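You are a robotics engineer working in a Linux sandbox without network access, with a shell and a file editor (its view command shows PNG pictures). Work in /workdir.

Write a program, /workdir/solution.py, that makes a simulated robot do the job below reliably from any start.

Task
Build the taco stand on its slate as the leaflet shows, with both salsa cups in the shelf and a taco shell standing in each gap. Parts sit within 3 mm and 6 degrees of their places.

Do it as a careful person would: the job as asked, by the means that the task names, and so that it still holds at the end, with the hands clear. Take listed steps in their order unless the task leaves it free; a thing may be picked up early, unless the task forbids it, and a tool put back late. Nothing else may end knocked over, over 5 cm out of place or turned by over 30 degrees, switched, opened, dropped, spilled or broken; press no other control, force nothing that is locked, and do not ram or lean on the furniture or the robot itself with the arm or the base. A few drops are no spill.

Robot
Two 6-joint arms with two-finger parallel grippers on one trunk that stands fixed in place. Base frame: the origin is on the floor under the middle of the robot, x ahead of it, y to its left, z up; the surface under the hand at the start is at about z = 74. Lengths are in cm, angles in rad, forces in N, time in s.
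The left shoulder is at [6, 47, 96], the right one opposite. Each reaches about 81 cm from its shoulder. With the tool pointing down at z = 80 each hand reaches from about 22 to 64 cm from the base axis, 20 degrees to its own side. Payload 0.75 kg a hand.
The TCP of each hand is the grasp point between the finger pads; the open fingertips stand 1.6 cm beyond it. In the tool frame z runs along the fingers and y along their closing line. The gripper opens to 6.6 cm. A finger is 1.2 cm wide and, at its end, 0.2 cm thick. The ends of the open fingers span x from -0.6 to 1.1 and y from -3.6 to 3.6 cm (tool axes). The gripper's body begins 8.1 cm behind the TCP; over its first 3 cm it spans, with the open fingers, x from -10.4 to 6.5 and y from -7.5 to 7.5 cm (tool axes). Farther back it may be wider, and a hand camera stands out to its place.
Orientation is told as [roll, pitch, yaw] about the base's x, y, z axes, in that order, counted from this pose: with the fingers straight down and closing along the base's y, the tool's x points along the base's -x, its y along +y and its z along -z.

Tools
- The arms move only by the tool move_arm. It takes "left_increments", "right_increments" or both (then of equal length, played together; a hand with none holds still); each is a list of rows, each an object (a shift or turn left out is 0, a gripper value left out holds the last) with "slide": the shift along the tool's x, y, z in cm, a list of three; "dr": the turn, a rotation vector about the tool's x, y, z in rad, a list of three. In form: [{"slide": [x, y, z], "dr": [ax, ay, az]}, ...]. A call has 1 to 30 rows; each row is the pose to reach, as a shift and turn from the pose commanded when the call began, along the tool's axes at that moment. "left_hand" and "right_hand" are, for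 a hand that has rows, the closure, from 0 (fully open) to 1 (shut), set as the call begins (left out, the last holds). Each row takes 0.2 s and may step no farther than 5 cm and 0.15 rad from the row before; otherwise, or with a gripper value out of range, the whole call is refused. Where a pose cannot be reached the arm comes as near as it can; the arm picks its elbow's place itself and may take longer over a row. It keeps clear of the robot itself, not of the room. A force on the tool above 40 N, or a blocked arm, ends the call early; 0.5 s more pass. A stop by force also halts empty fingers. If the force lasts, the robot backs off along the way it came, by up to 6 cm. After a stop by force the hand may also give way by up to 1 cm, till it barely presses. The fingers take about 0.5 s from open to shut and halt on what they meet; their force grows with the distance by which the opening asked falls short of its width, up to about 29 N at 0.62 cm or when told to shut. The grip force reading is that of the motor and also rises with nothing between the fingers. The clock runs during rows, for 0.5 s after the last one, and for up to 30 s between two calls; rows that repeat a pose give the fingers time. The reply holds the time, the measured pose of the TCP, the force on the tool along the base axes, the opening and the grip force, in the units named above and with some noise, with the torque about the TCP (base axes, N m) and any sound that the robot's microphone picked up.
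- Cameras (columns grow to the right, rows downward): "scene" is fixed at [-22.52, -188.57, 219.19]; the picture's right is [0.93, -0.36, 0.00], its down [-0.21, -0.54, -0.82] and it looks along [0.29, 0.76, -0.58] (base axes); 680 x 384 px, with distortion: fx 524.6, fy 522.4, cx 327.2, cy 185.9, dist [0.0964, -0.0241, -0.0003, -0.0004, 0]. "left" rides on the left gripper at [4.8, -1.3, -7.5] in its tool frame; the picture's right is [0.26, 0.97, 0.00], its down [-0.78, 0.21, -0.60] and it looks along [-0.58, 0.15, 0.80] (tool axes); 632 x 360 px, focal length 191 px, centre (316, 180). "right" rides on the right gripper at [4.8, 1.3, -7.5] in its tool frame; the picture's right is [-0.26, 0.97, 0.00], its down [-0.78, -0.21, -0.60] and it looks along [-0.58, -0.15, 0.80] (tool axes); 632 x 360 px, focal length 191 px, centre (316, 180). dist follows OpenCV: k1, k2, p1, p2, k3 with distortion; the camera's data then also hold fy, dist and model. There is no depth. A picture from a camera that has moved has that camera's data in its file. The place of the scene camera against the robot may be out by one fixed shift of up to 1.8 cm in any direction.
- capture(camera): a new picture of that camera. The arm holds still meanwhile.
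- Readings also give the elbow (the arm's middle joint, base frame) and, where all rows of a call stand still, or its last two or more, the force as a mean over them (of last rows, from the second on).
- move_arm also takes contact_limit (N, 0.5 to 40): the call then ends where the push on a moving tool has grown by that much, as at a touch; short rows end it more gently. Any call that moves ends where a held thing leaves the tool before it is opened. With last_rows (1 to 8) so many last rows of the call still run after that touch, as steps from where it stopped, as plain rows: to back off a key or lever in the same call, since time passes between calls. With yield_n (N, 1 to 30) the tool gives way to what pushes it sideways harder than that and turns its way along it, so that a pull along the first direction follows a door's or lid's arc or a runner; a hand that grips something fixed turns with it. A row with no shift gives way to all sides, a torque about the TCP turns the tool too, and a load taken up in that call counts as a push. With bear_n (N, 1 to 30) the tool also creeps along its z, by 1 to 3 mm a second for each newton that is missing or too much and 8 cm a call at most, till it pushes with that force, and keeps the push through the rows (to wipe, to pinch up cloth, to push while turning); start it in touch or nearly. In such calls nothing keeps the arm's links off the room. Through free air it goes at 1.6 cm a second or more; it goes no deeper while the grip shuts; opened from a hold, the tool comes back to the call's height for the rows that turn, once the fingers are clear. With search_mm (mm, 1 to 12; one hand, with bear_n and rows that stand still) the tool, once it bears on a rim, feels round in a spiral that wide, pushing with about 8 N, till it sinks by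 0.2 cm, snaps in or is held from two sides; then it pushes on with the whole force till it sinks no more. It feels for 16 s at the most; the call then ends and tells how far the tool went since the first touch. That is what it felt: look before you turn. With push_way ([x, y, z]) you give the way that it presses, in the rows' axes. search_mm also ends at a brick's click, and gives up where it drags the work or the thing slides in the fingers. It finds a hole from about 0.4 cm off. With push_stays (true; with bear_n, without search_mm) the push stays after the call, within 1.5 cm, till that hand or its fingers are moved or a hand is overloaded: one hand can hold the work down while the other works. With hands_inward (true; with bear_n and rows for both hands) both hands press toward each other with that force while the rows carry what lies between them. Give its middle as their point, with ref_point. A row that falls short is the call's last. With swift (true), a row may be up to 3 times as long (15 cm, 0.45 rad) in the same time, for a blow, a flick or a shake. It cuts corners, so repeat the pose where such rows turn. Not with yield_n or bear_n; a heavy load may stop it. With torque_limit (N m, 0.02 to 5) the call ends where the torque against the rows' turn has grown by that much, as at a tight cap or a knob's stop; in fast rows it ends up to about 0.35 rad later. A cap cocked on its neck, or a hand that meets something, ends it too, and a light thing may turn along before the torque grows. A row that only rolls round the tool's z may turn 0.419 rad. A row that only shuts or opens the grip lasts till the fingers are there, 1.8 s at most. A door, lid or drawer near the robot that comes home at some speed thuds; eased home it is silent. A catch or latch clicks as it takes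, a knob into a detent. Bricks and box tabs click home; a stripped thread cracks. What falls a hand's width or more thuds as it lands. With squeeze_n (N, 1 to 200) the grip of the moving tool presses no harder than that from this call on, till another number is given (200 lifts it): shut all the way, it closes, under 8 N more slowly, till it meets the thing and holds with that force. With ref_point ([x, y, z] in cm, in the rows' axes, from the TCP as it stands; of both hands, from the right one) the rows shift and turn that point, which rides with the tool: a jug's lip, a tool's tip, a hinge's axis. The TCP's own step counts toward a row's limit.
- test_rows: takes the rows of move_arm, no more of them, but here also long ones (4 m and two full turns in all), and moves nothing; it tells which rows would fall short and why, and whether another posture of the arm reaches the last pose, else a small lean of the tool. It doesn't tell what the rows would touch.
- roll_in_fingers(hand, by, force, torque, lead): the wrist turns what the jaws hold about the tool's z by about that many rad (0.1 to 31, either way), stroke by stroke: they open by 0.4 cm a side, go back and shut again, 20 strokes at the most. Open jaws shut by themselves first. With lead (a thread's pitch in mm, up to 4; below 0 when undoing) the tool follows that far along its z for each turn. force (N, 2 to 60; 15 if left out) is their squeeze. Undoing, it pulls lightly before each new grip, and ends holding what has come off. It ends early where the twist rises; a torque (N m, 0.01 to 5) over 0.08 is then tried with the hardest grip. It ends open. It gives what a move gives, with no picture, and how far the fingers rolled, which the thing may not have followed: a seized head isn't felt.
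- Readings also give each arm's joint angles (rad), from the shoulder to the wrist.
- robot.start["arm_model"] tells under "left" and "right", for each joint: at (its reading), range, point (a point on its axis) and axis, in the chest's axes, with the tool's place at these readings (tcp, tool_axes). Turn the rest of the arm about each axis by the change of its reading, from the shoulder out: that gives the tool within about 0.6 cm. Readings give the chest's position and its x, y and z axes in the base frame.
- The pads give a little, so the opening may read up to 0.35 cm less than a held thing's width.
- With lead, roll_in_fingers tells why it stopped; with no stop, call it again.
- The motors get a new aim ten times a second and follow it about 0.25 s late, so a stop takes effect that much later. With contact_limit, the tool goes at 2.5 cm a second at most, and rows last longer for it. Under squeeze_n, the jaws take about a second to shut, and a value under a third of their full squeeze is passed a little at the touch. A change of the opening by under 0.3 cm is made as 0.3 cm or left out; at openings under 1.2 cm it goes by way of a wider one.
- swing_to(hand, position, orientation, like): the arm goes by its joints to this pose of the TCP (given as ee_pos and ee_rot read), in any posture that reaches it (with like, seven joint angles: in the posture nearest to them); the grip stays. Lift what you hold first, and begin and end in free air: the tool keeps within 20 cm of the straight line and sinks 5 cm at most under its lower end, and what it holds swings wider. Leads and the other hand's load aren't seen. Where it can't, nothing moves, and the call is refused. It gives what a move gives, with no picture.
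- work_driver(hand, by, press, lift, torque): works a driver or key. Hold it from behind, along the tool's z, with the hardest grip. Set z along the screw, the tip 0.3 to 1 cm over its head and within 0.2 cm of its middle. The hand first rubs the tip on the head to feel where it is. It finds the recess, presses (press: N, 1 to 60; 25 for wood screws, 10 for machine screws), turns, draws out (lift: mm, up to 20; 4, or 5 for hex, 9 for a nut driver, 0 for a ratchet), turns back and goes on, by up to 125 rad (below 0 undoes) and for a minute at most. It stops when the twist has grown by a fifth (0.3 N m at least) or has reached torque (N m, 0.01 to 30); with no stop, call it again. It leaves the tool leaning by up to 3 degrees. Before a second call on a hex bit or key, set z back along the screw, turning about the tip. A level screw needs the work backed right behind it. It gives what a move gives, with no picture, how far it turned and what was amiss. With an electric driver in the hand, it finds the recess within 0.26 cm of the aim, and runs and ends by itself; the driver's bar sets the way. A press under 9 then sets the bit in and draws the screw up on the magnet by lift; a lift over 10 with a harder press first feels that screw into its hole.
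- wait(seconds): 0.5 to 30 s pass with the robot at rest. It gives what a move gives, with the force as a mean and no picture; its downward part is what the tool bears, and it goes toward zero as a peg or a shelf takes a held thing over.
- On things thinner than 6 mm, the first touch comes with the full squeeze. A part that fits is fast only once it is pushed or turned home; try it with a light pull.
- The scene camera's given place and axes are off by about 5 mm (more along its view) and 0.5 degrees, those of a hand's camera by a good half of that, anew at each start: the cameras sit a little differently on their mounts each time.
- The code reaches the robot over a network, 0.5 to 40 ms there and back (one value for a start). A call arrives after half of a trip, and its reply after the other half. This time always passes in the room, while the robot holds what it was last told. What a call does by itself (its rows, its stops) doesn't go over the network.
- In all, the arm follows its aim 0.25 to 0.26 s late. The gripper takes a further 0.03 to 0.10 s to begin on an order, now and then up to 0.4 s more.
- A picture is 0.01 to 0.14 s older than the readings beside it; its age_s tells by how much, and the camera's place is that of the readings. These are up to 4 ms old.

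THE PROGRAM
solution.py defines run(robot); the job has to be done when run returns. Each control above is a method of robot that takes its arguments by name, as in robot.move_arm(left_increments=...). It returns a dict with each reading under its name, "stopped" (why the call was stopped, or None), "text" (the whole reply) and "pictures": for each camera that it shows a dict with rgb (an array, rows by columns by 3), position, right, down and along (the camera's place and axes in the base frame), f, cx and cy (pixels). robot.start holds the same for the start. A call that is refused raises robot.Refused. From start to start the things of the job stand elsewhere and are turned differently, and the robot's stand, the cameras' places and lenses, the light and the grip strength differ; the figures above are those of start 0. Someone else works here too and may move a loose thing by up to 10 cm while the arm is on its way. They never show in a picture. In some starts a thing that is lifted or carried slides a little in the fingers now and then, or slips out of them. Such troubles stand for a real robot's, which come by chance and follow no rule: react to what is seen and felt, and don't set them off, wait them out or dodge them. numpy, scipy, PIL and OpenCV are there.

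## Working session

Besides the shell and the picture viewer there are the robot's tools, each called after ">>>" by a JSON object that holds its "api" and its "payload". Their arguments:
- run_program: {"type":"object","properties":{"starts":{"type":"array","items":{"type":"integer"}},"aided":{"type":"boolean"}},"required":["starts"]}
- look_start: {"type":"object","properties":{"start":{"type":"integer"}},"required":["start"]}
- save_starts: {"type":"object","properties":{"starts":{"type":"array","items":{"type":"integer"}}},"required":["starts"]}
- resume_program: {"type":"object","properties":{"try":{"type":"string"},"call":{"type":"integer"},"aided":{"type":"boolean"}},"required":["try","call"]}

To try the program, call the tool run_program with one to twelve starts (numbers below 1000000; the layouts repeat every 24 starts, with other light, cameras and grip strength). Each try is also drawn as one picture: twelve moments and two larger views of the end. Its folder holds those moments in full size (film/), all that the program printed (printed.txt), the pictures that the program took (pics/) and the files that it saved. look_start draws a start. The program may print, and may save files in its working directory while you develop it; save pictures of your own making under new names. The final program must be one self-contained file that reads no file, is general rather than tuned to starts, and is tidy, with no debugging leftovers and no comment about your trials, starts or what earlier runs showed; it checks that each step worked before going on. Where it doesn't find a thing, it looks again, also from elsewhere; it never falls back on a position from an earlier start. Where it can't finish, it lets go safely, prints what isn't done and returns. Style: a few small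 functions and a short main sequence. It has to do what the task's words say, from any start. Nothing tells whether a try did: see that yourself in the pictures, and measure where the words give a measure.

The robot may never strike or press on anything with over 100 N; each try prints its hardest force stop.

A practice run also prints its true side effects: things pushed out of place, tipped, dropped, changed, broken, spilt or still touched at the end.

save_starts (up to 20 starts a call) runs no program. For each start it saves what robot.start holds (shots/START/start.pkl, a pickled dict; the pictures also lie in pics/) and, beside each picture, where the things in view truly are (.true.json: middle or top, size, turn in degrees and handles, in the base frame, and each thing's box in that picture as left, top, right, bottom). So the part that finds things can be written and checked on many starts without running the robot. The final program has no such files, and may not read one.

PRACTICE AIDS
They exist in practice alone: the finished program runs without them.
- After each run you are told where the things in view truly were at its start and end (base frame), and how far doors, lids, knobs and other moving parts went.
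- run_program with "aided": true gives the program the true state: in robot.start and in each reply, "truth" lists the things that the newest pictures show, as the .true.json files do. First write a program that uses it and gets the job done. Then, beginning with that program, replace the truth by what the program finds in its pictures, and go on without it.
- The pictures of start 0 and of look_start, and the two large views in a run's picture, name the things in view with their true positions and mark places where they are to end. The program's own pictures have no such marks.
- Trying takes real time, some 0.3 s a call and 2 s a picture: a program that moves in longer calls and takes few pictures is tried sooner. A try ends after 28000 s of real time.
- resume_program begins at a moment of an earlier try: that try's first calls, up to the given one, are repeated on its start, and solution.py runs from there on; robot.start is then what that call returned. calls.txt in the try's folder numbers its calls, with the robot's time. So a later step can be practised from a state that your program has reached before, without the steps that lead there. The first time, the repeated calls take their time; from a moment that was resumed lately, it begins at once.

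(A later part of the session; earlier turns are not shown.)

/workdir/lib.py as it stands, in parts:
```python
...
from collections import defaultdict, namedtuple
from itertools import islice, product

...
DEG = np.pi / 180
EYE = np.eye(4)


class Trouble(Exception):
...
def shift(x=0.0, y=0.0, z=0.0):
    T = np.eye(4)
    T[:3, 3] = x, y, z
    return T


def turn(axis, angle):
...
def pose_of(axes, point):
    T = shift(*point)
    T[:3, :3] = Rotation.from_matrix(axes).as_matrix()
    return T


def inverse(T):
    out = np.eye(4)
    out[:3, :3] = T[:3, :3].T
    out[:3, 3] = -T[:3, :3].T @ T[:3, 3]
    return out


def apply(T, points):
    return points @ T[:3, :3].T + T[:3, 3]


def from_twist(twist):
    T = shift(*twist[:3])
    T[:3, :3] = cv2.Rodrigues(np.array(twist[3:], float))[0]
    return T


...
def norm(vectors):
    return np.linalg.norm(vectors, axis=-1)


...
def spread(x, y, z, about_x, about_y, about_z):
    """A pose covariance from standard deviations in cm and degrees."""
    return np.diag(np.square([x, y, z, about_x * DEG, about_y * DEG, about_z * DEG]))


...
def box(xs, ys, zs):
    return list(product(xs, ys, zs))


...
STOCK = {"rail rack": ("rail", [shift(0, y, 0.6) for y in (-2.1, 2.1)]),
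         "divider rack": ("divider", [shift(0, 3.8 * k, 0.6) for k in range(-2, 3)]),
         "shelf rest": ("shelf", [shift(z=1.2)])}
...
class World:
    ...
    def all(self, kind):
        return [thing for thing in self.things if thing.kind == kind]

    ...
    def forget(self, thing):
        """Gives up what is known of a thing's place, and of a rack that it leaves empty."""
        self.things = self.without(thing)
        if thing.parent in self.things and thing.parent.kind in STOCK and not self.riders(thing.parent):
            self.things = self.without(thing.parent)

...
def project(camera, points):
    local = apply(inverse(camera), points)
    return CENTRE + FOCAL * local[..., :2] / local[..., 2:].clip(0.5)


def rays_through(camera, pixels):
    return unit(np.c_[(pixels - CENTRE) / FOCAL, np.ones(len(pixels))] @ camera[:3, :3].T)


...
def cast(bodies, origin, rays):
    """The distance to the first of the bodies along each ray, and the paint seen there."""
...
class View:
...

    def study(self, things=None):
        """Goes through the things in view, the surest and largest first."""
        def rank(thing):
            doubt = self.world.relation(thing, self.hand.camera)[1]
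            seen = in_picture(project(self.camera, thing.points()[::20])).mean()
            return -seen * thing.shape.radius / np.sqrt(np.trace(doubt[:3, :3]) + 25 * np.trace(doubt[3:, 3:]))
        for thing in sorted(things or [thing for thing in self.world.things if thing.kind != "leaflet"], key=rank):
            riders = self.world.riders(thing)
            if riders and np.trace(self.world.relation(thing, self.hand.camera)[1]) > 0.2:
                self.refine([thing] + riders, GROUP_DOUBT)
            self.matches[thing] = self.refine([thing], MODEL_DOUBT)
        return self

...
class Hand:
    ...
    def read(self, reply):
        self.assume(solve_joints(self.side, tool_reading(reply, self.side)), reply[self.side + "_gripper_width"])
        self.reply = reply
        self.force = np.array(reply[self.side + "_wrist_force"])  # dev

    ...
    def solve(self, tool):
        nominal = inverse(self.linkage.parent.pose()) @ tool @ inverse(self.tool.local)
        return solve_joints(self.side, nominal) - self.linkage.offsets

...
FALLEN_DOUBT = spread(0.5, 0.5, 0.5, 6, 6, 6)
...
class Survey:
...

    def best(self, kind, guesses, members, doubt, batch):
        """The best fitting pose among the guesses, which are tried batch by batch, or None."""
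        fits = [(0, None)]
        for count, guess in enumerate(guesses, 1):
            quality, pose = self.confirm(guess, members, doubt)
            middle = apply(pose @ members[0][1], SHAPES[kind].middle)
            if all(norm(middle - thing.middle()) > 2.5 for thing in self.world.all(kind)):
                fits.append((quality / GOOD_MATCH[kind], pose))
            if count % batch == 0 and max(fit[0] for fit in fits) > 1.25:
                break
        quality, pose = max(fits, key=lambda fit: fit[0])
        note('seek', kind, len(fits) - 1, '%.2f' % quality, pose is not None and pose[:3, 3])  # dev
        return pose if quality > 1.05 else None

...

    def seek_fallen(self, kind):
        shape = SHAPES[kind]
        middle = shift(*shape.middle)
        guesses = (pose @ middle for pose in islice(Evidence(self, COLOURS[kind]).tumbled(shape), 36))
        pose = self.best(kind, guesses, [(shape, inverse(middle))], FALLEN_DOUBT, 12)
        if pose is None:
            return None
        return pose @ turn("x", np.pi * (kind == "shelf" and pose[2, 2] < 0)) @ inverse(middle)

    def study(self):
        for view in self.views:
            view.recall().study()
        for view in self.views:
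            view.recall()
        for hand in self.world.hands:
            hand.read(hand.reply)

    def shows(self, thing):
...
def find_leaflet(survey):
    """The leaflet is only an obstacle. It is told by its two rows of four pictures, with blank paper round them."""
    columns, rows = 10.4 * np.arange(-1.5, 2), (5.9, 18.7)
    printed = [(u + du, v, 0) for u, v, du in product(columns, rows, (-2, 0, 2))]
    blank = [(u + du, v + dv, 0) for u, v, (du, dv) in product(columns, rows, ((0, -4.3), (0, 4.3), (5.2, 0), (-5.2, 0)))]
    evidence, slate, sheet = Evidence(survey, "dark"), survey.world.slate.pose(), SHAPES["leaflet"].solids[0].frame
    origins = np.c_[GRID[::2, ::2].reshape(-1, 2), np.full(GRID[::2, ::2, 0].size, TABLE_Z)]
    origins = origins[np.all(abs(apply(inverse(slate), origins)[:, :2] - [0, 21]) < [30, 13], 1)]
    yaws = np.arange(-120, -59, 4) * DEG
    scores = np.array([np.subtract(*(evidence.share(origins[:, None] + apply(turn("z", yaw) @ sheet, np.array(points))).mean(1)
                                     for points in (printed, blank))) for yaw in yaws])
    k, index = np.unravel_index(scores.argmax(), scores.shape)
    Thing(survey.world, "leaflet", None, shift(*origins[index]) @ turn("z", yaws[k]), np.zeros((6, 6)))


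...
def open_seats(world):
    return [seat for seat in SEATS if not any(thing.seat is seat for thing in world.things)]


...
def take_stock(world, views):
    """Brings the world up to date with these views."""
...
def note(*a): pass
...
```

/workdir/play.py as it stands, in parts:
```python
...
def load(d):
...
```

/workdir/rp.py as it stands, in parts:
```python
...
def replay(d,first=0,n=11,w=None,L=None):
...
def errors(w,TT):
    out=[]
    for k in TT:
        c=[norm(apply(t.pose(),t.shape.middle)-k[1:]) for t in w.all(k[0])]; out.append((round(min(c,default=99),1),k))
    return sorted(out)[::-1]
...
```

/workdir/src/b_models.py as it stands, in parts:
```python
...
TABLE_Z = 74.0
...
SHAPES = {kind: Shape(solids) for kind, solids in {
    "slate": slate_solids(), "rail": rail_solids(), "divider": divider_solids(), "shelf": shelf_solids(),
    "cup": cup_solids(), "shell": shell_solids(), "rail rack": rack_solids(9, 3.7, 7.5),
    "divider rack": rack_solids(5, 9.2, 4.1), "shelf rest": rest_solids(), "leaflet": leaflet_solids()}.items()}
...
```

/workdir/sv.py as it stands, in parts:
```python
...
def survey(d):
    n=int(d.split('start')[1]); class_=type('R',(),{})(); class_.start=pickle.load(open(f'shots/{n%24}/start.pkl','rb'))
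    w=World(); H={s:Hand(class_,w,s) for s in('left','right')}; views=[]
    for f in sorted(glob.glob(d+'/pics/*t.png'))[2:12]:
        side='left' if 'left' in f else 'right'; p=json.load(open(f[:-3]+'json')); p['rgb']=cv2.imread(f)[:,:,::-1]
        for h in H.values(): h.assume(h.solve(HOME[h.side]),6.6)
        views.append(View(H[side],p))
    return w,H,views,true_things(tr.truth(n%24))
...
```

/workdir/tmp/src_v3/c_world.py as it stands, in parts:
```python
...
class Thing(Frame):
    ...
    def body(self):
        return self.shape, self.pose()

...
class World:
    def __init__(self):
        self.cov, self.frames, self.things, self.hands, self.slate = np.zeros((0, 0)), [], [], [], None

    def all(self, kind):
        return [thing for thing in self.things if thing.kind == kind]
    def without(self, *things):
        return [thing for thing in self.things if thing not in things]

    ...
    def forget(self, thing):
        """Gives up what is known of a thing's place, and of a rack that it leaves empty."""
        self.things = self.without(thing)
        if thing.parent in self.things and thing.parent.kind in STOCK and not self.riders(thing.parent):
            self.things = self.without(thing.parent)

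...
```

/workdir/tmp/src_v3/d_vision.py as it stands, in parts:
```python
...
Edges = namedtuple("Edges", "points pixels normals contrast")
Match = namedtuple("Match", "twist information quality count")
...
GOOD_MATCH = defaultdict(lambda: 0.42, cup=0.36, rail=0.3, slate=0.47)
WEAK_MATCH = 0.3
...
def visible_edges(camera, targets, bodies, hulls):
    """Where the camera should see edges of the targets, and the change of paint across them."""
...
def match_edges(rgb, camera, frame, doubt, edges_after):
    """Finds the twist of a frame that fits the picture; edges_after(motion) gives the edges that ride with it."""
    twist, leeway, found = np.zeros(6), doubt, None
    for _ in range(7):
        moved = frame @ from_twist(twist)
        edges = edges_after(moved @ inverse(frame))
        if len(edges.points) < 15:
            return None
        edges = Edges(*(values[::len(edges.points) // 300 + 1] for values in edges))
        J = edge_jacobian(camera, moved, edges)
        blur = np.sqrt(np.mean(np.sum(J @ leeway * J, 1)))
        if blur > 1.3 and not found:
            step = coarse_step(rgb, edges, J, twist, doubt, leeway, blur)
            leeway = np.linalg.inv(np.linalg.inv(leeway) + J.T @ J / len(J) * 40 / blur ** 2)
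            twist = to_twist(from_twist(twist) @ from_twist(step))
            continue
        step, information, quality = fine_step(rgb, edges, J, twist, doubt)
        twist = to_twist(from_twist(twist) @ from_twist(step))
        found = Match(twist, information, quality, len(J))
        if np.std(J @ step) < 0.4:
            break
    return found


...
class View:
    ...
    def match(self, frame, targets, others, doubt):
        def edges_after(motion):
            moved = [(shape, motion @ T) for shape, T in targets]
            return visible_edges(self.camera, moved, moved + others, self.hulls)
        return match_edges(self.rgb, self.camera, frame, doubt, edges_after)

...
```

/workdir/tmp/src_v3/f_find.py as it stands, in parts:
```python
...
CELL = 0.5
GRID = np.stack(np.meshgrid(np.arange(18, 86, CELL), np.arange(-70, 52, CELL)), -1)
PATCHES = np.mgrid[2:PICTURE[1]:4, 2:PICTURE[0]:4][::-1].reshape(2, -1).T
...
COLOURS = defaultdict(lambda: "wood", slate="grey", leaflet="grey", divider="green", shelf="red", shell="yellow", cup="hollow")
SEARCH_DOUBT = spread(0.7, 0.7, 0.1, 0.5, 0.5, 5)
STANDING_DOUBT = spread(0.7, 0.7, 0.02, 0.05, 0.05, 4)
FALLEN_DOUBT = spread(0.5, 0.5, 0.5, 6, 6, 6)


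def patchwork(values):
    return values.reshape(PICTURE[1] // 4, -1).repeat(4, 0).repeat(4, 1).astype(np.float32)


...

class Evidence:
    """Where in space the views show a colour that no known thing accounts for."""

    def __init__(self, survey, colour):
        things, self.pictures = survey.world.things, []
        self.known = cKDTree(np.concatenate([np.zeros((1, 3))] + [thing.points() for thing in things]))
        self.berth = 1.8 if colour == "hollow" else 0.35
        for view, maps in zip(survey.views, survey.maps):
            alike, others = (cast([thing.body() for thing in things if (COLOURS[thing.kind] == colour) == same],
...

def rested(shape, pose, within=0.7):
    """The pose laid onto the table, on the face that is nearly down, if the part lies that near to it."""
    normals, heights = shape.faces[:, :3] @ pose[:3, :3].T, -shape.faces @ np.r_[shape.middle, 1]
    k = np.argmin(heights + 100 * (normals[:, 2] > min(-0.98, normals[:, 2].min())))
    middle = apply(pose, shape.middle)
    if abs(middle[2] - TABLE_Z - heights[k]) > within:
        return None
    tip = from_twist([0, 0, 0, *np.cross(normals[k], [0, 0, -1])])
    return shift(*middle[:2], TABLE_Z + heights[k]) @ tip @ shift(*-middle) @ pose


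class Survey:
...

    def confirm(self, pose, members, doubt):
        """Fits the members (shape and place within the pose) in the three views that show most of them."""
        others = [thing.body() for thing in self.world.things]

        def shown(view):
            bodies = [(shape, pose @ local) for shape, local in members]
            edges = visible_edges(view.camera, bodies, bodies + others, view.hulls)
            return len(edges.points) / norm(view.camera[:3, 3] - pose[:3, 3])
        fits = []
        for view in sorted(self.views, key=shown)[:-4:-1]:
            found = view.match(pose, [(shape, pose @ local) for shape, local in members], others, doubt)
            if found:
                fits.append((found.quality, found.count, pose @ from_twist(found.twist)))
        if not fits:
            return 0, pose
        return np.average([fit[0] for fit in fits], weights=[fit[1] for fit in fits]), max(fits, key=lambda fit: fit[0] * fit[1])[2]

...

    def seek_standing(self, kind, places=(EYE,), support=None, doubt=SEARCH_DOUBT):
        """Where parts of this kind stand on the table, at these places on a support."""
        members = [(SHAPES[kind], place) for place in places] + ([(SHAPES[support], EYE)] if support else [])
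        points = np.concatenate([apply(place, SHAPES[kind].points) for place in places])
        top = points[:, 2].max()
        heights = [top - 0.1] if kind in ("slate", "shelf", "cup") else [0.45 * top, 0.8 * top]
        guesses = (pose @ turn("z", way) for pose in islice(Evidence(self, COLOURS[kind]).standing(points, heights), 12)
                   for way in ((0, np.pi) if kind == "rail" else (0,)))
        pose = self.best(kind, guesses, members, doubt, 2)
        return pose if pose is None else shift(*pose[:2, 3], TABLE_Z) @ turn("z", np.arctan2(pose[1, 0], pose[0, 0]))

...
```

```bash
cd /workdir; cat > st.py <<'E'
import sys,re,glob,collections
S=collections.defaultdict(list)
for d in sys.argv[1:]:
    n=k=0; kind=None
    for l in open(d+'/notes.txt'):
        if ' PLAN ' in l: kind=l.split()[3]; n=k=0
        elif ' press ' in l: n+=1; k+='w 0.00' not in l
        elif ' SET ' in l or ('TROUBLE' in l and n): S[kind].append(k); n=k=0
for k,v in S.items(): print(k,len(v),sorted(collections.Counter(v).items()))
E
python st.py runs/018_*; for s in 90 93 94 95 96 97 102 104 109 121; do grep -v '^ \|^$' runs/018_start$s/notes.txt | awk '/PLAN rail/,/DONE/' | grep -B2 -A2 "w 0.[235]" | grep "press\|off" | cut -c1-130 | head -8; echo; done | head -70
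```

```text
rail 24 [(0, 12), (1, 5), (2, 2), (3, 1), (5, 1), (6, 1), (11, 1), (16, 1)]
divider 55 [(0, 16), (1, 5), (2, 17), (3, 9), (4, 4), (5, 1), (6, 2), (10, 1)]
shelf 11 [(0, 9), (1, 2)]
cup 25 [(0, 25)]
shell 48 [(0, 48)]
[76 135s] press [0. 0. 0.62] w 0.00 [0.08 0.11 0.86] [-0.06 0.08 -0.12] F [-0.9 -1. 2.5]
[77 137s] press [-0.04 -0.06 0.21] w 0.00 [0.04 0.15 0.84] [0.11 0.08 -0.17] F [-3.5 -3.9 6.5]
[78 141s] press [-0.06 -0.13 0.39] w 0.20 [-0.17 0.19 0.86] [0.33 0.48 -0.17] F [0.4 -1. 5.5]
[80 149s] press [0.02 -0.23 0.41] w 0.35 [0.05 -0.16 0.94] [0.07 0.18 0.13] F [-0.1 -1.1 -1.6]
[82 158s] press [-0.01 -0.15 0.49] w 0.50 [-0.02 -0.04 0.47] [-0.04 -0.21 -0.02] F [-0.5 -0.8 0.9]
[83 159s] press [0. -0.13 -0.18] w 0.00 [-0.01 -0.04 0.13] [0.25 0.17 0.03] F [1.8 1.1 3.3]
[84 160s] press [0.01 -0.11 -0.25] w 0.00 [-0.04 -0.03 0.06] [0.25 0.17 0.03] F [-3.5 -3.6 2.9]

[77 139s] press [-0.03 0.08 0.13] w 0.00 [0.08 0.05 0.47] [-0.03 -0.25 -0.25] F [-5.9 7.3 3.4]
[78 140s] press [-0.07 0.05 -0.18] w 0.00 [0.09 0.11 0.32] [0.03 -0.25 -0.01] F [0.1 2.4 8.8]
[79 145s] press [-0.11 -0. -0.13] w 0.20 [-0.07 0.02 -0.03] [-0.19 -0.2 -0.07] F [-0.2 1.6 5. ]
[82 146s] off [-0.06 -0.01 -0.03] [-0.57 -0.24 -0.06] TRUE [-0.05 -0.01 -0.01] err [-0.02 0.02 -0.02] tilt 0


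[54 90s] press [0.01 0.02 0.15] w 0.00 [-0.04 -0.02 0.31] [0.07 -0.05 0.01] F [-4.1 -1.6 2.3]
[55 91s] press [0.03 0.03 -0.25] w 0.00 [-0.06 0.01 0.29] [0.02 0.07 0.02] F [-7.1 -4.6 7.8]
[56 95s] press [0.06 0.03 -0.16] w 0.20 [-0.11 0.06 0.25] [0.03 0.25 -0.03] F [-0.8 -0.6 9.1]
[58 103s] press [0.12 -0. -0.2 ] w 0.35 [0.04 -0.02 0.24] [-0.19 0.38 -0.03] F [-1.5 -2.6 9.8]
[60 112s] press [0.1 0.01 -0.21] w 0.50 [-0.13 0.04 0.25] [-0.18 0.39 0.02] F [-8.4 -4.1 2.8]
[63 112s] off [-0.25 0.04 0.35] [-0.19 2.04 0.06] TRUE [-0.54 0.14 0.4 ] err [0.37 -0.1 -0.05] tilt 2
[68 117s] press [-0.07 -0.01 0.08] w 0.00 [0.17 -0.01 0.28] [-0.11 -0.49 -0.17] F [-3.8 -3.3 4.8]
[69 118s] press [-0.15 0. -0.25] w 0.00 [-0.13 0.05 0.28] [0.07 -0.09 -0.04] F [-8.1 -6.5 6.1]

[47 89s] press [0.01 0.02 0.19] w 0.00 [-0.08 0.04 0.54] [0.09 0.38 0.03] F [-5. -4.4 3.5]
[48 90s] press [0.05 0.01 -0.11] w 0.00 [-0.08 0.05 0.4 ] [0.15 0.38 0.02] F [-7.2 -5.9 3.7]
[49 94s] press [0.1 -0.02 -0.05] w 0.20 [0.09 0.01 0.06] [-0.03 -0.02 -0.22] F [-3.3 -3.5 3.5]
[52 95s] off [0.07 0.02 0.08] [-0.06 0.04 0.02] TRUE [-0.04 0.05 -0. ] err [0.12 -0.02 0.09] tilt 1

[51 89s] press [-0.06 -0.01 -0.02] w 0.00 [0.09 0.05 0.3 ] [0.27 -0.3 0. ] F [1.5 -0.4 2.4]
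[52 90s] press [-0.1 -0.03 -0.25] w 0.00 [0.09 0.07 0.26] [0.28 -0.41 -0.11] F [1.3 -0.1 8.4]
[53 94s] press [-0.15 -0.07 -0.19] w 0.20 [-0.07 -0.03 -0.05] [-0.01 -0.2 0.04] F [1. -1. 5.2]
[56 95s] off [-0.09 -0. -0.02] [0.36 -0.14 -0.02] TRUE [-0.09 -0. -0.01] err [-0. -0.01 -0.01] tilt 0

[50 91s] press [0.17 0.05 -0.07] w 0.00 [-0.14 -0.03 0.32] [0.01 0.49 0.13] F [-5. -1.8 5.9]
[51 92s] press [0.24 0.07 -0.25] w 0.00 [-0.17 -0.01 0.32] [0.08 0.77 0.22] F [-2.3 -1. 11.5]
[52 97s] press [0.33 0.07 -0.13] w 0.20 [0.12 -0.06 0.11] [-0.1 0.37 0.11] F [2.5 3.3 -0.3]
[55 98s] off [0.1 -0.05 0.13] [-0.19 0.27 0.13] TRUE [0.08 -0.02 0.1 ] err [0.03 -0.02 0.04] tilt 0



[51 89s] press [-0.03 -0.03 0.18] w 0.00 [0.08 0.01 0.4 ] [-0.02 -0.16 0.16] F [-6.4 4.7 3.1]
[52 90s] press [-0.07 -0.03 -0.25] w 0.00 [0.1 0.06 0.3 ] [0.15 -0.32 0.02] F [1. 0.4 9.3]
[53 94s] press [-0.12 -0.06 -0.15] w 0.20 [-0.06 0.06 -0.04] [0.04 -0.26 -0.07] F [-1.4 2.4 6.8]
[56 95s] off [-0.07 0.04 0.07] [0.01 -0.14 -0.17] TRUE [-0.09 0. 0.09] err [0.02 0.04 -0.02] tilt 0
[82 142s] press [0. 0. 0.49] w 0.00 [0.04 0.13 0.82] [-0.06 0. 0.05] F [2. -0.1 11.7]
[83 143s] press [-0.02 -0.07 0.17] w 0.00 [0.15 0.2 0.81] [0.29 -0.33 0.01] F [1.4 2. 13.9]
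[84 148s] press [-0.09 -0.17 0.36] w 0.20 [-0.06 -0.13 0.75] [0.41 -0.21 -0.08] F [1.9 -0.5 -2.8]
[86 155s] press [-0.06 -0.1 0.3 ] w 0.35 [0.03 -0.05 0.39] [0.09 -0.16 -0.11] F [-4.7 3.6 1.3]
```

```bash
cd /workdir; ls runs | sed 's/_.*//' | uniq -c | tr '\n' ' '; echo; grep -h "TROUBLE" runs/01[3-8]_*/notes.txt | sed 's/^\[[^]]*\] //' | cut -c1-90 | sort | uniq -c | sort -rn | head -30; ls runs/018_start99; cat runs/018_start99/printed.txt | tail -20; python - <<'E'
import pickle
L=pickle.load(open('runs/018_start99/log.pkl','rb'))
print({t['name'] for n,kw,r in L for t in r.get('truth') or []})
E
```

```text
      1 002       1 004       1 005       3 006      12 007       6 008       3 009       3 010       1 011      12 012       1 013      12 014       1 015       1 016       1 017      12 018 
     12 TROUBLE the shell is not where it was
      7 TROUBLE no way to hold the shell reaches its place
      6 TROUBLE the rail is not where it was
      5 TROUBLE the right arm has no free way
      5 TROUBLE the cup is not where it was
      4 TROUBLE the stand is not where it was
      2 TROUBLE the rail does not go in
      2 TROUBLE a cup is not to be found
      1 TROUBLE the shell does not go in
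      1 TROUBLE the right arm was stopped: stopped in row 8 (right hand): the held thing left the 
      1 TROUBLE the right arm was stopped: stopped in row 7 (right hand): the held thing left the 
      1 TROUBLE the right arm was stopped: stopped in row 6 (right hand): the held thing left the 
      1 TROUBLE the divider is not where it was
      1 TROUBLE no way to hold the rail reaches its place
      1 TROUBLE a part has not stayed in its place
calls.txt
film
film.png
log.pkl
notes.txt
pics
printed.txt
solution.py
views.pkl
Setback: the right arm was stopped: stopped in row 6 (right hand): the held thing left the tool; the commanded pose is now the measured one
Setback: the right arm has no free way
Setback: the right arm has no free way
Setback: the rail is not where it was
Setback: no way to hold the rail reaches its place
Setback: the rail is not where it was
Setback: the rail is not where it was
Setback: the rail is not where it was
Setback: the rail is not where it was
Setback: the rail is not where it was
Not done: rail, divider, divider, divider, divider, divider, shelf, cup, cup, shell, shell, shell, shell
calls 364 wall 1030 sim 669 done 1
{'slotted rail', 'slate base', 'green divider', 'red cup shelf', 'rail rack', 'divider rack', 'taco shell', 'shelf rest', 'salsa cup'}
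```

```bash
cd /workdir; for f in $(grep -l "left the tool\|is gone from" runs/01[0-8]_*/notes.txt); do echo "== $f"; grep -v '^ \|^$' $f | grep -B3 -A0 "STOPPED.*left the tool\|is gone from" | cut -c1-150 | head -5;  grep SOUND $f | head -2 | cut -c1-150; done 2>/dev/null | head -70
```

```text
== runs/010_start48/notes.txt
[269 481s] look | l div0.49/202 div0.68/145
[271 485s] shut divider left off [0.01 -0.2 -0.06] [0.32 -0.01 0.08] width 0.48 F [1.3 0. -0.9]
[273 488s] look | l div0.59/169
[274 493s] STOPPED stopped in row 22 (left hand): the held thing left the tool; the commanded pose is now the measured one
== runs/014_start71/notes.txt
[474 823s] look | r she0.62/200 cup0.33/188
[477 827s] look | r she0.61/214 cup0.33/173
[479 832s] shut cup right off [-0.06 0.07 -0.09] [0.09 0.07 0.05] width 4.06 F [1.8 -1.1 0.4]
[480 834s] STOPPED stopped in row 7 (right hand): the held thing left the tool; the commanded pose is now the measured one
== runs/014_start78/notes.txt
[68 119s] look | r rai0.50/196 rai0.59/216 sla0.58/97
[70 124s] shut rail right off [0.05 0.08 -0.04] [0.2 -0.03 -0.2 ] width 0.72 F [1.5 2.2 0.7]
[72 126s] look | r rai0.34/159
[73 129s] STOPPED stopped in row 8 (right hand): the held thing left the tool; the commanded pose is now the measured one
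== runs/018_start99/notes.txt
[34 62s] look | r rai0.44/225 rai0.39/195 rai0.57/146 sla0.69/164
[36 67s] shut rail right off [0.15 0.08 -0.14] [-0.1 -0.12 -0.11] width 0.74 F [-1.1 -1.8 -0.1]
[38 70s] look | r rai0.41/194
[39 72s] STOPPED stopped in row 6 (right hand): the held thing left the tool; the commanded pose is now the measured one
```

```bash
cd /workdir; python - <<'E'
import pickle,glob,numpy as np
for d in sorted(glob.glob('runs/01[0-8]_*')):
    try: L=pickle.load(open(d+'/log.pkl','rb'))
    except Exception: continue
    P={}
    for i,(n,kw,r) in enumerate(L):
        for t in r.get('truth') or []:
            if t['name'] in('rail rack','divider rack','shelf rest','slate base'):
                c=np.array(t['centre']); 
                if t['name'] in P and np.linalg.norm(c-P[t['name']])>.45: print(d,i,t['name'],P[t['name']],c)
                P[t['name']]=c
E
grep -B2 -A6 "stand is not where" runs/01[3-8]_*/notes.txt | grep -v "look" | cut -c1-170 | head -30; grep -H "TROUBLE the \(shell\|cup\|divider\|rail\) is not where" runs/01[4-8]_*/notes.txt | cut -c6-100 | head -30
```

```text
runs/018_start95 186 divider rack [50.1 18.4 74.8] [50.  17.9 74.8]
runs/014_start66/notes.txt-[73 127s] off [0.13 -0.16 1.03] [-0.34 -0.4 0.31] TRUE [0.06 -0.14 0.99] err [0.06 -0.01 0.04] tilt 0
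runs/014_start66/notes.txt:[73 127s] TROUBLE the stand is not where it was
runs/014_start66/notes.txt-[89 159s] STOCK missing [] open 13 (0.7, 'shell')
runs/014_start66/notes.txt-[89 159s] PLAN rail [30.37 -37.63 98.84] right 0.0 tilt 15 w 0.8 right 0.6 tilt 15 w 0.8
runs/014_start66/notes.txt-[93 171s] off [-0.11 0.12 4.46] [0.19 0.37 0.05] TRUE [-0.14 0.1 4.5 ] err [0.04 0.01 -0.04] tilt 1
runs/014_start66/notes.txt-[96 174s] off [0.16 -0.01 1.53] [0.24 -0.17 -0.01] TRUE [0.06 -0. 1.5 ] err [0.09 -0.02 0.03] tilt 1
--
runs/014_start71/notes.txt-[141 254s] off [0.57 0.09 3.29] [0.06 -0.43 0.04] TRUE [0.64 0.05 3.2 ] err [-0.09 0.04 0.08] tilt 1
runs/014_start71/notes.txt:[141 254s] TROUBLE the stand is not where it was
runs/014_start71/notes.txt-[159 291s] shows slate [(0.54, 277), (0.54, 252), (0.44, 196)]
runs/014_start71/notes.txt-[159 291s] STOCK missing [] open 12 (0.3, 'shell')
runs/014_start71/notes.txt-[159 291s] PLAN divider [33.98 37.76 99.03] left 0.0 tilt 52 w 0.6 left 0.8 tilt 52 w 0.6
runs/014_start71/notes.txt-[163 304s] off [-0.2 0.16 5.86] [-0.09 2. 0.34] TRUE [-0.03 0.13 5.8 ] err [-0.05 0.04 0.05] tilt 2
--
runs/014_start73/notes.txt-[73 126s] off [0.15 -0.2 1.35] [-0.28 -0.24 0.23] TRUE [0.07 -0.24 1.4 ] err [0.08 0.05 -0.05] tilt 0
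runs/014_start73/notes.txt:[73 126s] TROUBLE the stand is not where it was
runs/014_start73/notes.txt-[92 166s] shows divider [(0.45, 31)]
runs/014_start73/notes.txt-[92 166s] STOCK missing [] open 13 (1.4, 'shell')
runs/014_start73/notes.txt-[92 166s] PLAN rail [33.69 37.67 101.15] left 0.0 tilt 14 w 0.8 left 0.5 tilt 14 w 0.8
runs/014_start73/notes.txt-[96 179s] off [-0.12 0.02 4.28] [-0.24 0.39 0.21] TRUE [-0.12 0. 4.2 ] err [0.01 0.02 0.08] tilt 0
runs/014_start73/notes.txt-[99 182s] off [-0.01 -0.1 1.31] [-0.23 -0.15 0.04] TRUE [-0.12 -0.1 1.3 ] err [0.11 0. 0.01] tilt 0
runs/014_start73/notes.txt:[99 182s] TROUBLE the stand is not where it was
runs/014_start73/notes.txt-[117 218s] STOCK missing [] open 13 (1.4, 'shell')
runs/014_start73/notes.txt-[117 218s] PLAN rail [33.7 37.57 101.35] left 0.0 tilt 15 w 0.8 left 0.8 tilt 15 w 0.8
runs/014_start73/notes.txt-[121 230s] off [-0.03 0.02 4.33] [-0.2 0.07 0.17] TRUE [-0.12 0. 4.3 ] err [0.09 0.03 0.03] tilt 0
runs/014_start73/notes.txt-[124 233s] off [0.02 -0.01 1.32] [-0.09 0.07 -0.06] TRUE [-0.02 -0. 1.3 ] err [0.04 -0.01 0.02] tilt 0
014_start66/notes.txt:[110 193s] TROUBLE the divider is not where it was
014_start66/notes.txt:[580 1018s] TROUBLE the shell is not where it was
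014_start67/notes.txt:[508 878s] TROUBLE the shell is not where it was
014_start69/notes.txt:[534 885s] TROUBLE the shell is not where it was
014_start71/notes.txt:[588 1004s] TROUBLE the shell is not where it was
014_start71/notes.txt:[738 1236s] TROUBLE the shell is not where it was
014_start71/notes.txt:[771 1292s] TROUBLE the shell is not where it was
014_start71/notes.txt:[804 1347s] TROUBLE the shell is not where it was
014_start72/notes.txt:[525 862s] TROUBLE the shell is not where it was
014_start74/notes.txt:[404 712s] TROUBLE the cup is not where it was
014_start75/notes.txt:[715 1194s] TROUBLE the shell is not where it was
014_start78/notes.txt:[599 1038s] TROUBLE the shell is not where it was
018_start102/notes.txt:[305 536s] TROUBLE the cup is not where it was
018_start104/notes.txt:[694 1226s] TROUBLE the shell is not where it was
018_start91/notes.txt:[542 988s] TROUBLE the cup is not where it was
018_start91/notes.txt:[615 1109s] TROUBLE the cup is not where it was
018_start93/notes.txt:[504 867s] TROUBLE the shell is not where it was
018_start97/notes.txt:[371 641s] TROUBLE the cup is not where it was
018_start99/notes.txt:[161 292s] TROUBLE the rail is not where it was
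018_start99/notes.txt:[242 448s] TROUBLE the rail is not where it was
018_start99/notes.txt:[273 508s] TROUBLE the rail is not where it was
018_start99/notes.txt:[302 563s] TROUBLE the rail is not where it was
018_start99/notes.txt:[331 613s] TROUBLE the rail is not where it was
018_start99/notes.txt:[360 663s] TROUBLE the rail is not where it was
```

```bash
cd /workdir; export OMP_NUM_THREADS=1; python - <<'E'
def sub(f,a,b,n=1):
    s=open('src/'+f).read(); assert s.count(a)>=1,(f,a); open('src/'+f,'w').write(s.replace(a,b,n))
# world: remember where parts were last known
sub('c_world.py',"        self.cov, self.frames, self.things, self.hands, self.slate = np.zeros((0, 0)), [], [], [], None\n",
"        self.cov, self.frames, self.things, self.hands, self.slate = np.zeros((0, 0)), [], [], [], None\n        self.last_known = {}\n")
sub('c_world.py',"        self.things = self.without(thing)\n","        self.things, self.last_known[thing.kind] = self.without(thing), thing.pose()\n")
s=open('src/f_find.py').read()
a=s.index('class Evidence'); b=s.index('def rested')
new='''def cells_of(points):
    """Rows and columns of the grid under these points."""
    cells = np.rint((points[..., :2] - GRID[0, 0]) / CELL).astype(int).clip(0, np.array(GRID.shape[1::-1]) - 1)
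    return cells[..., 1], cells[..., 0]


def relief_of(world):
    """How high the known things reach over the table, cell by cell."""
    heights = np.full(GRID.shape[:2], TABLE_Z)
    for thing in world.without(*(hand.load for hand in world.hands)):
        np.maximum.at(heights, cells_of(thing.points()), thing.points()[:, 2])
    return cv2.dilate(heights, np.ones((3, 3)))


def drop_height(relief, points):
    return (points[..., 2] - relief[cells_of(points)]).min(-1)


class Evidence:
    """Where in space the views show a colour that no known thing accounts for."""

    def __init__(self, survey, colour):
        things, self.pictures = survey.world.things, []
        self.known = cKDTree(np.concatenate([np.zeros((1, 3))] + [thing.points() for thing in things]))
        self.berth, self.relief = 1.8 if colour == "hollow" else 0.35, relief_of(survey.world)
        for view, maps in zip(survey.views, survey.maps):
            alike, others = (cast([thing.body() for thing in things if (COLOURS[thing.kind] == colour) == same],
                                  view.camera[:3, 3], rays_through(view.camera, PATCHES))[0] for same in (True, False))
            covered = cv2.dilate(patchwork(np.isfinite(alike)), np.ones((7, 7)))
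            self.pictures.append((view.camera, np.dstack([np.where(covered, np.nan, maps[colour]), patchwork(others.clip(0, 999))])))

    def share(self, points):
        """For a table of points, the share of the views that show the colour there. Few views leave it open."""
        total, count = 0.25, 0.8
        for camera, picture in self.pictures:
            seen = cv2.remap(picture, project(camera, points).astype(np.float32), None, cv2.INTER_NEAREST)
            counts = np.isfinite(seen[..., 0]) & (seen[..., 1] > norm(points - camera[:3, 3]) - 1)
            total, count = total + np.where(counts, seen[..., 0], 0), count + counts
        return total / count

    def layer(self, height):
        points = np.dstack([GRID, np.full(GRID.shape[:2], TABLE_Z + height)])
        return self.share(points) * np.isinf(self.known.query(points, distance_upper_bound=self.berth)[0])

    def standing(self, points, heights):
        """Places, best first, where these points show the colour and their surroundings do not."""
        yaws, size = np.arange(0, 360, 6) * DEG, int(norm(points[:, :2]).max() / CELL) + 6
        scores = np.zeros((len(yaws), *GRID.shape[:2]))
        for height in heights:
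            layer = self.layer(height)
            for score, yaw in zip(scores, yaws):
                cells = np.rint(apply(turn("z", yaw), points[abs(points[:, 2] - height) < 0.45]) / CELL).astype(int) + size
                inside = np.zeros((2 * size + 1, 2 * size + 1))
                inside[cells[:, 1], cells[:, 0]] = 1
                near, far = (cv2.dilate(inside, cv2.getStructuringElement(cv2.MORPH_ELLIPSE, (k, k))) for k in (3, 9))
                score += cv2.filter2D(layer, -1, inside / inside.sum() - (far - near) / (far - near).sum(),
                                      borderType=cv2.BORDER_CONSTANT) / len(heights)
        while scores.max() > 0.1:
            k, row, column = np.unravel_index(scores.argmax(), scores.shape)
            yield shift(*GRID[row, column], TABLE_Z) @ turn("z", yaws[k])
            scores[:, norm(GRID - GRID[row, column]) < 2.5] = 0

    def tumbled(self, shape, spots):
        """Poses in which a part may have come to lie: near these spots, then in the largest heaps of its colour."""
        field = np.dstack([self.layer(height) for height in np.arange(0.25, 14, CELL)])
        heaps = cv2.GaussianBlur(np.sum((field - 0.5).clip(0), 2), (0, 0), 4)
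        random = np.random.default_rng(len(self.pictures))
        while spots or heaps.max() > 0.05:
            spot = spots.pop() if spots else GRID[np.unravel_index(heaps.argmax(), heaps.shape)]
            heaps[norm(GRID - spot) < 0.7 * shape.radius] = 0
            for _ in range(3):
                pose = self.swarm_into(field, shape, spot, random)
                for flip in (EYE, turn("x", np.pi), turn("y", np.pi), turn("z", np.pi)):
                    yield pose @ flip @ shift(*-shape.middle)

    def swarm_into(self, field, shape, spot, random):
        """Draws a swarm of poses of a part's middle, each resting on something, into the cells that show its colour."""
        points = (shape.points - shape.middle)[::len(shape.points) // 120]
        turns = Rotation.from_quat(random.standard_normal((1500, 4))).as_matrix()
        places = np.r_[spot, TABLE_Z + 3] + random.normal(0, 2, (1500, 3))
        for scale in 0.8 ** np.arange(14):
            cloud = places[:, None] + points @ turns.transpose(0, 2, 1)
            lift = np.clip(0, TABLE_Z - cloud[..., 2].min(1), -drop_height(self.relief, cloud))
            places[:, 2] += lift
            levels = ((cloud[..., 2] + lift[:, None] - TABLE_Z) / CELL).astype(int).clip(0, field.shape[2] - 1)
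            best = np.argsort(0.01 * places[:, 2] - field[(*cells_of(cloud), levels)].mean(1))[:100].repeat(15)
            found = pose_of(turns[best[0]], places[best[0]])
            turns = Rotation.from_rotvec(random.normal(0, 1.5 * scale / shape.radius, (1500, 3))).as_matrix() @ turns[best]
            places = places[best] + random.normal(0, 0.8 * scale, (1500, 3))
        return found


'''
s=s[:a]+new+s[b:]
s=s.replace("np.arange(18, 86, CELL)","np.arange(18, 82, CELL)")
s=s.replace('''        points = np.concatenate([apply(place, SHAPES[kind].points) for place in places])
        top = points[:, 2].max()
''','''        points = CUP_MOUTH if kind == "cup" else np.concatenate([apply(place, SHAPES[kind].points) for place in places])
        top = points[:, 2].max()
''')
s=s.replace("SEARCH_DOUBT =","CUP_MOUTH = np.array([(x, y, 5.0) for x, y in product(np.arange(-1.5, 1.6, CELL), repeat=2) if np.hypot(x, y) < 1.6])\nSEARCH_DOUBT =",1)
open('src/f_find.py','w').write(s)
E
./dev.sh; (python rp.py runs/018_start{104,90,91,93,94,95} > tmp/a.txt &  python rp.py runs/018_start{96,97,99,102,109,121} > tmp/b.txt; wait); cat tmp/a.txt tmp/b.txt | grep "cup\|runs" | cut -c1-150
```

```text
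runs/018_start104 [] [(np.float64(1.1), 'divider'), (np.float64(1.0), 'divider')] leaflet [72.45 -6.22 87.11] t 10
runs/018_start90 [] [(np.float64(0.7), 'shell'), (np.float64(0.6), 'shell')] leaflet [74.45 -7.22 87.11] t 10
runs/018_start91 [] [(np.float64(0.7), 'divider'), (np.float64(0.7), 'divider')] leaflet [ 83.49 -14.74  87.11] t 11
runs/018_start93 [] [(np.float64(0.4), 'shelf'), (np.float64(0.4), 'divider')] leaflet [73.49 17.26 87.11] t 10
runs/018_start94 [] [(np.float64(0.2), 'shell'), (np.float64(0.2), 'shell')] leaflet [88.49 11.74 87.11] t 9
runs/018_start95 [] [(np.float64(0.4), 'shell'), (np.float64(0.4), 'shell')] leaflet [79.49 -8.26 87.11] t 8
runs/018_start96 [] [(np.float64(0.5), 'shell'), (np.float64(0.4), 'shell')] leaflet [76.45 -9.22 87.11] t 11
runs/018_start97 [] [(np.float64(1.5), 'shell'), (np.float64(1.3), 'shell')] leaflet [84.38 18.7  87.11] t 10
runs/018_start99 [] [(np.float64(0.9), 'divider'), (np.float64(0.9), 'divider')] leaflet [ 76.45 -12.22  87.11] t 10
runs/018_start102 [] [(np.float64(0.7), 'slate'), (np.float64(0.7), 'shell')] leaflet [79.49 -0.26 87.11] t 10
runs/018_start109 [] [(np.float64(0.8), 'shell'), (np.float64(0.7), 'shell')] leaflet [75.38 -2.3  87.11] t 9
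runs/018_start121 [] [(np.float64(1.4), 'shell'), (np.float64(1.2), 'shell')] leaflet [84.45 18.22 87.11] t 8
```

```bash
cd /workdir; export OMP_NUM_THREADS=1; python - <<'E'
def sub(f,a,b,n=1):
    s=open('src/'+f).read(); assert s.count(a)>=1,(f,a); open('src/'+f,'w').write(s.replace(a,b,n))
sub('f_find.py','''    origins = np.c_[GRID[::2, ::2].reshape(-1, 2), np.full(GRID[::2, ::2, 0].size, TABLE_Z)]
    origins = origins[np.all(abs(apply(inverse(slate), origins)[:, :2] - [0, 21]) < [30, 13], 1)]
    yaws = np.arange(-120, -59, 4) * DEG
''','''    origins, yaws = apply(slate, np.array(box(range(-30, 31), range(9, 35), [0]))), np.arange(-120, -59, 4) * DEG
''')
s=open('src/f_find.py').read()
a=s.index('    def seek_fallen'); b=s.index('    def study')
new='''    def seek_fallen(self, kind):
        """A part that was lost is sought in its rack, in its seats, below where it was last known, and all over."""
        world, shape, evidence = self.world, SHAPES[kind], Evidence(self, COLOURS[kind])
        guesses = [rack.pose() @ place for name, (stock, places) in STOCK.items() if stock == kind
                   for rack in world.all(name) for place in places]
        guesses += [world.slate.pose() @ seat.local for seat in open_seats(world) if seat.kind == kind]
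        spots, middle = [], shift(*shape.middle)
        if (last := world.last_known.get(kind)) is not None:
            guesses.append(shift(z=-max(drop_height(evidence.relief, apply(last, shape.points)), 0)) @ last)
            spots.append(apply(last, shape.middle)[:2])
        guesses = (pose @ middle for pose in chain(guesses, islice(evidence.tumbled(shape, spots), 48)))
        pose = self.best(kind, guesses, [(shape, inverse(middle))], FALLEN_DOUBT, 20, evidence)
        if pose is None:
            return None
        return pose @ turn("x", np.pi * (kind == "shelf" and pose[2, 2] < 0)) @ inverse(middle)

'''
s=s[:a]+new+s[b:]
s=s.replace('''    def best(self, kind, guesses, members, doubt, batch):''','''    def best(self, kind, guesses, members, doubt, batch, evidence=None):''')
s=s.replace('''            middle = apply(pose @ members[0][1], SHAPES[kind].middle)
''','''            middle = apply(pose @ members[0][1], SHAPES[kind].middle)
            if evidence and VERBOSE: pts = apply(pose @ members[0][1], SHAPES[kind].points); print('  cand', count, '%.2f' % quality, 'colour %.2f' % evidence.share(pts[None]).mean(), 'gap %.1f' % drop_height(evidence.relief, pts), middle, 'up', pose[2, :3])  # dev
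''')
open('src/f_find.py','w').write(s)
sub('a_geometry.py','import islice, product','import chain, islice, product')
sub('a_geometry.py','EYE = np.eye(4)\n','EYE = np.eye(4)\nVERBOSE = False  # dev\n')
E
./dev.sh; cat > t14.py <<'E'
from rp import *
import lib
d='runs/018_start99'; L=logs.load(d)
w,V,TT=replay(d,L=L); take_stock(w,V)
r=min(w.all('rail'),key=lambda t:norm(t.middle()[:2]-np.array([k[1:3] for k in TT if k[0]=='rail'][int(sys.argv[1])])))
print([k for k in TT if k[0]=='rail']); w.forget(r); w.last_known['rail']=shift(z=5)@w.last_known['rail']
w,V,TT=replay(d,45,11,w,L); print([(k,t['tilt'],t['yaw']) for k,t in TT.items() if k[0]=='rail']); print([t.middle() for t in w.all('rail')])
lib.VERBOSE=True; t0=time.time(); take_stock(w,V); print(errors(w,TT)[:2],time.time()-t0)
E
grep -n "PLAN\|STOCK\|TROUBLE" runs/018_start99/notes.txt | head -8 | cut -c1-120; python t14.py 0 | cut -c1-160
```

```text
11:[28 45s] STOCK missing [] open 14 (0.9, 'divider')
12:[28 45s] PLAN rail [29.86 -2.16 76.72] right 0.9 tilt 29 w 0.8 right 2.1 tilt 29 w 0.8
18:[39 72s] TROUBLE the right arm was stopped: stopped in row 6 (right hand): the held thing left the tool; the commande
20:[68 119s] STOCK missing [] open 14 (15.8, 'rail')
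21:[68 119s] PLAN rail [33.08 -14.94 88. ] right 1.0 tilt 41 w 0.8 right 2.4 tilt 41 w 0.8
22:[68 119s] TROUBLE the right arm has no free way
23:[83 147s] TROUBLE the right arm has no free way
26:[110 190s] STOCK missing [] open 14 (16.7, 'rail')
[('rail', 25.2, -2.3, 76.7), ('rail', 29.4, -2.0, 76.7)]
[(('rail', 25.4, -2.3, 76.7), 0, -84.0), (('rail', 29.5, -2.3, 76.7), 0, -84.0)]
[array([29.86, -2.14, 76.71])]
  cand 1 0.44 colour 0.40 gap -1.2 [25.83 -2.57 76.83] up [0.02 0.09 1.  ]
  cand 2 0.47 colour 0.31 gap -3.8 [30.   -2.37 76.93] up [0.02 0.05 1.  ]
  cand 3 0.20 colour 0.07 gap -2.2 [53.46 -6.77 76.93] up [-0.11  0.33  0.94]
  cand 4 0.20 colour 0.06 gap -2.1 [49.35 -7.02 76.51] up [-0.07  0.18  0.98]
  cand 5 0.42 colour 0.41 gap -0.8 [25.69 -2.55 77.09] up [-0.01 -0.05  1.  ]
  cand 6 0.44 colour 0.42 gap -0.1 [25.86 -2.59 76.96] up [-0.01  0.09 -1.  ]
  cand 7 0.49 colour 0.40 gap -1.1 [26.35 -2.9  77.  ] up [-0.04 -0.28  0.96]
  cand 8 0.48 colour 0.40 gap -1.6 [26.18 -2.46 76.31] up [-0.01  0.29  0.96]
  cand 9 0.47 colour 0.41 gap -0.6 [26.27 -2.81 76.75] up [-0.03 -0.28 -0.96]
  cand 10 0.42 colour 0.42 gap -0.1 [25.9  -2.57 77.09] up [-0.02  0.09 -1.  ]
  cand 11 0.44 colour 0.42 gap -1.2 [25.56 -2.58 76.76] up [ 0.01 -0.23  0.97]
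  cand 12 0.36 colour 0.43 gap -1.2 [25.68 -2.49 76.87] up [-0.02  0.1   0.99]
  cand 13 0.44 colour 0.42 gap -0.2 [25.92 -2.56 77.04] up [ 0.02 -0.08 -1.  ]
  cand 14 0.47 colour 0.41 gap -0.6 [26.21 -2.82 76.57] up [ 0.01 -0.28 -0.96]
  cand 15 0.45 colour 0.40 gap -1.5 [26.28 -2.89 76.79] up [0.05 0.28 0.96]
  cand 16 0.46 colour 0.42 gap -1.6 [26.16 -2.38 76.46] up [ 0.03 -0.27  0.96]
  cand 17 0.41 colour 0.42 gap -0.2 [25.86 -2.57 76.97] up [-0.02  0.09 -1.  ]
  cand 18 0.11 colour 0.27 gap -4.5 [ 25.83 -33.45  76.08] up [-0.18  0.98  0.09]
  cand 19 0.09 colour 0.26 gap -5.3 [ 26.91 -33.69  75.56] up [ 0.01 -0.99 -0.11]
  cand 20 0.08 colour 0.25 gap -5.0 [ 26.32 -34.08  75.67] up [ 0.1   0.99 -0.08]
[(np.float64(1.3), ('rail', 25.4, -2.3, 76.7)), (np.float64(1.0), ('divider', 60.1, 35.5, 78.0))] 5.204500675201416
```

```bash
cd /workdir; export OMP_NUM_THREADS=1; python - <<'E'
def sub(f,a,b,n=1):
    s=open('src/'+f).read(); assert s.count(a)>=1,(f,a); open('src/'+f,'w').write(s.replace(a,b,n))
s=open('src/f_find.py').read()
a=s.index('    def confirm'); b=s.index('    def seek_standing')
new='''    def confirm(self, pose, members, doubt, view_doubt):
        """Fits the members (shape and place within the pose) to the views that show most of them, in two rounds."""
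        others = [thing.body() for thing in self.world.things]

        def bodies():
            return [(shape, pose @ local) for shape, local in members]

        def shown(view):
            edges = visible_edges(view.camera, bodies(), bodies() + others, view.hulls)
            return len(edges.points) / norm(view.camera[:3, 3] - pose[:3, 3])
        views = sorted(self.views, key=shown)[:-5:-1]
        for _ in range(2):
            quality, count = 0, 1
            for view in views:
                if found := view.match(pose, bodies(), others, doubt + view_doubt):
                    quality, count = quality + found.quality * found.count, count + found.count
                    if found.quality > WEAK_MATCH:
                        pose = pose @ from_twist(doubt @ np.linalg.solve(doubt + view_doubt, found.twist))
                        doubt = doubt - doubt @ np.linalg.solve(np.eye(6) + found.information @ (doubt + view_doubt), found.information) @ doubt
            if quality / count < 0.8 * WEAK_MATCH:
                break
        return Fit(quality - CHANCE_MATCH * count, quality / count, pose)

    def best(self, kind, guesses, members, doubts, batch, evidence=None):
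        """Tries the guesses batch by batch. Gives the pose that explains most edges, or None."""
        fits = [Fit(0, 0, None)]
        for count, guess in enumerate(guesses, 1):
            fit = self.confirm(guess, members, *doubts)
            part = fit.pose @ members[0][1]
            if evidence and VERBOSE: pts = apply(part, SHAPES[kind].points); print('  cand', count, '%.0f %.2f' % fit[:2], 'colour %.2f' % evidence.share(pts[None]).mean(), 'gap %.1f' % drop_height(evidence.relief, pts), apply(part, SHAPES[kind].middle), 'x', part[:3, 0], 'z', part[:3, 2])  # dev
            if (fit.quality > GOOD_MATCH[kind] and drop_height(self.relief(), apply(part, SHAPES[kind].points)) < 1.2
                    and all(norm(apply(part, SHAPES[kind].middle) - thing.middle()) > 2.5 for thing in self.world.all(kind))):
                fits.append(fit)
            fit = max(fits, key=lambda fit: fit.score)
            if count % batch == 0 and fit.quality > 1.2 * GOOD_MATCH[kind]:
                break
        fit = max(fits, key=lambda fit: fit.score)
        note('seek', kind, len(fits) - 1, '%.0f %.2f' % fit[:2], fit.pose is not None and fit.pose[:3, 3])  # dev
        return fit.pose

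'''
s=s[:a]+new+s[b:]
s=s.replace("self.relief()","relief_of(self.world)")
s=s.replace("pose = self.best(kind, guesses, members, doubt, 2)","pose = self.best(kind, guesses, members, (doubt, doubt), 2)")
s=s.replace("FALLEN_DOUBT, 20, evidence)","(FALLEN_DOUBT, VIEW_DOUBT), 20, evidence)")
s=s.replace("FALLEN_DOUBT = spread(0.5, 0.5, 0.5, 6, 6, 6)\n","FALLEN_DOUBT = spread(0.5, 0.5, 0.5, 6, 6, 6)\nVIEW_DOUBT = spread(0.2, 0.2, 0.2, 0.6, 0.6, 0.6)\nCHANCE_MATCH = 0.22\nFit = namedtuple(\"Fit\", \"score quality pose\")\n")
open('src/f_find.py','w').write(s)
sub('d_vision.py','''        if len(edges.points) < 15:
            return None
        edges = Edges(*(values[::len(edges.points) // 300 + 1] for values in edges))
''','''        count = len(edges.points)
        if count < 15:
            return None
        edges = Edges(*(values[::count // 300 + 1] for values in edges))
''')
sub('d_vision.py','Match(twist, information, quality, len(J))','Match(twist, information, quality, count)')
E
./dev.sh;  python t14.py 0 | cut -c1-160
```

```text
[('rail', 25.2, -2.3, 76.7), ('rail', 29.4, -2.0, 76.7)]
[(('rail', 25.4, -2.3, 76.7), 0, -84.0), (('rail', 29.5, -2.3, 76.7), 0, -84.0)]
[array([29.82, -2.07, 76.71])]
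  cand 1 96 0.45 colour 0.42 gap -1.1 [25.61 -2.37 76.7 ] x [ 0.09 -1.    0.  ] z [0.05 0.01 1.  ]
  cand 2 77 0.42 colour 0.30 gap -4.0 [30.39 -2.34 76.76] x [ 0.1  -1.    0.01] z [-0.36 -0.02  0.93]
  cand 3 -22 0.18 colour 0.05 gap -0.8 [53.35 -6.32 76.89] x [ 0.17 -0.98 -0.  ] z [ 0. -0.  1.]
  cand 4 -15 0.20 colour 0.04 gap -0.8 [49.02 -7.08 76.9 ] x [ 0.17 -0.98 -0.  ] z [ 0. -0.  1.]
  cand 5 98 0.44 colour 0.42 gap -1.0 [25.62 -2.43 76.87] x [ 0.09 -1.    0.  ] z [0.07 0.01 1.  ]
  cand 6 77 0.43 colour 0.42 gap -0.3 [25.88 -2.62 77.  ] x [ 0.08 -1.   -0.03] z [-0.1   0.03 -0.99]
  cand 7 75 0.42 colour 0.42 gap -1.2 [25.56 -2.37 76.71] x [ 0.1 -1.  -0. ] z [0.21 0.02 0.98]
  cand 8 64 0.38 colour 0.43 gap -1.9 [25.84 -2.45 76.22] x [-0.1   0.99 -0.03] z [0.28 0.06 0.96]
  cand 9 75 0.43 colour 0.42 gap -0.5 [25.75 -2.5  76.6 ] x [-0.08  1.    0.01] z [-0.08  0.   -1.  ]
  cand 10 59 0.38 colour 0.43 gap -1.8 [25.64 -2.16 76.92] x [-0.11  0.99 -0.1 ] z [0.05 0.11 0.99]
  cand 11 69 0.41 colour 0.43 gap -0.4 [25.75 -2.46 76.62] x [-0.08  1.   -0.  ] z [-0.09 -0.01 -1.  ]
  cand 12 70 0.42 colour 0.42 gap -0.9 [25.62 -2.4  76.25] x [ 0.09 -1.    0.01] z [-0.09 -0.02 -1.  ]
  cand 13 92 0.44 colour 0.42 gap -1.2 [25.58 -2.32 76.64] x [ 0.09 -1.    0.  ] z [0.07 0.01 1.  ]
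  cand 14 71 0.42 colour 0.43 gap -0.5 [25.72 -2.47 76.54] x [-0.08  1.    0.  ] z [-0.09 -0.   -1.  ]
  cand 15 52 0.36 colour 0.43 gap -2.0 [25.62 -2.12 76.7 ] x [-0.11  0.99 -0.1 ] z [0.03 0.11 0.99]
  cand 16 96 0.46 colour 0.42 gap -1.2 [25.6  -2.32 76.63] x [ 0.09 -1.    0.  ] z [0.05 0.01 1.  ]
  cand 17 75 0.44 colour 0.43 gap -0.8 [25.62 -2.36 76.25] x [ 0.09 -1.    0.01] z [-0.08 -0.01 -1.  ]
  cand 18 -15 0.11 colour 0.28 gap -5.5 [ 25.88 -32.9   75.59] x [-0.72  0.69 -0.03] z [0.65 0.69 0.32]
  cand 19 -17 0.10 colour 0.29 gap -5.3 [ 25.88 -32.9   75.59] x [-0.72  0.69 -0.03] z [-0.65 -0.69 -0.32]
  cand 20 -19 0.11 colour 0.28 gap -5.3 [ 25.88 -32.9   75.59] x [ 0.72 -0.69  0.03] z [-0.65 -0.69 -0.32]
[(np.float64(0.9), ('divider', 60.1, 35.5, 78.0)), (np.float64(0.8), ('divider', 58.0, 32.4, 78.0))] 5.85292911529541
```

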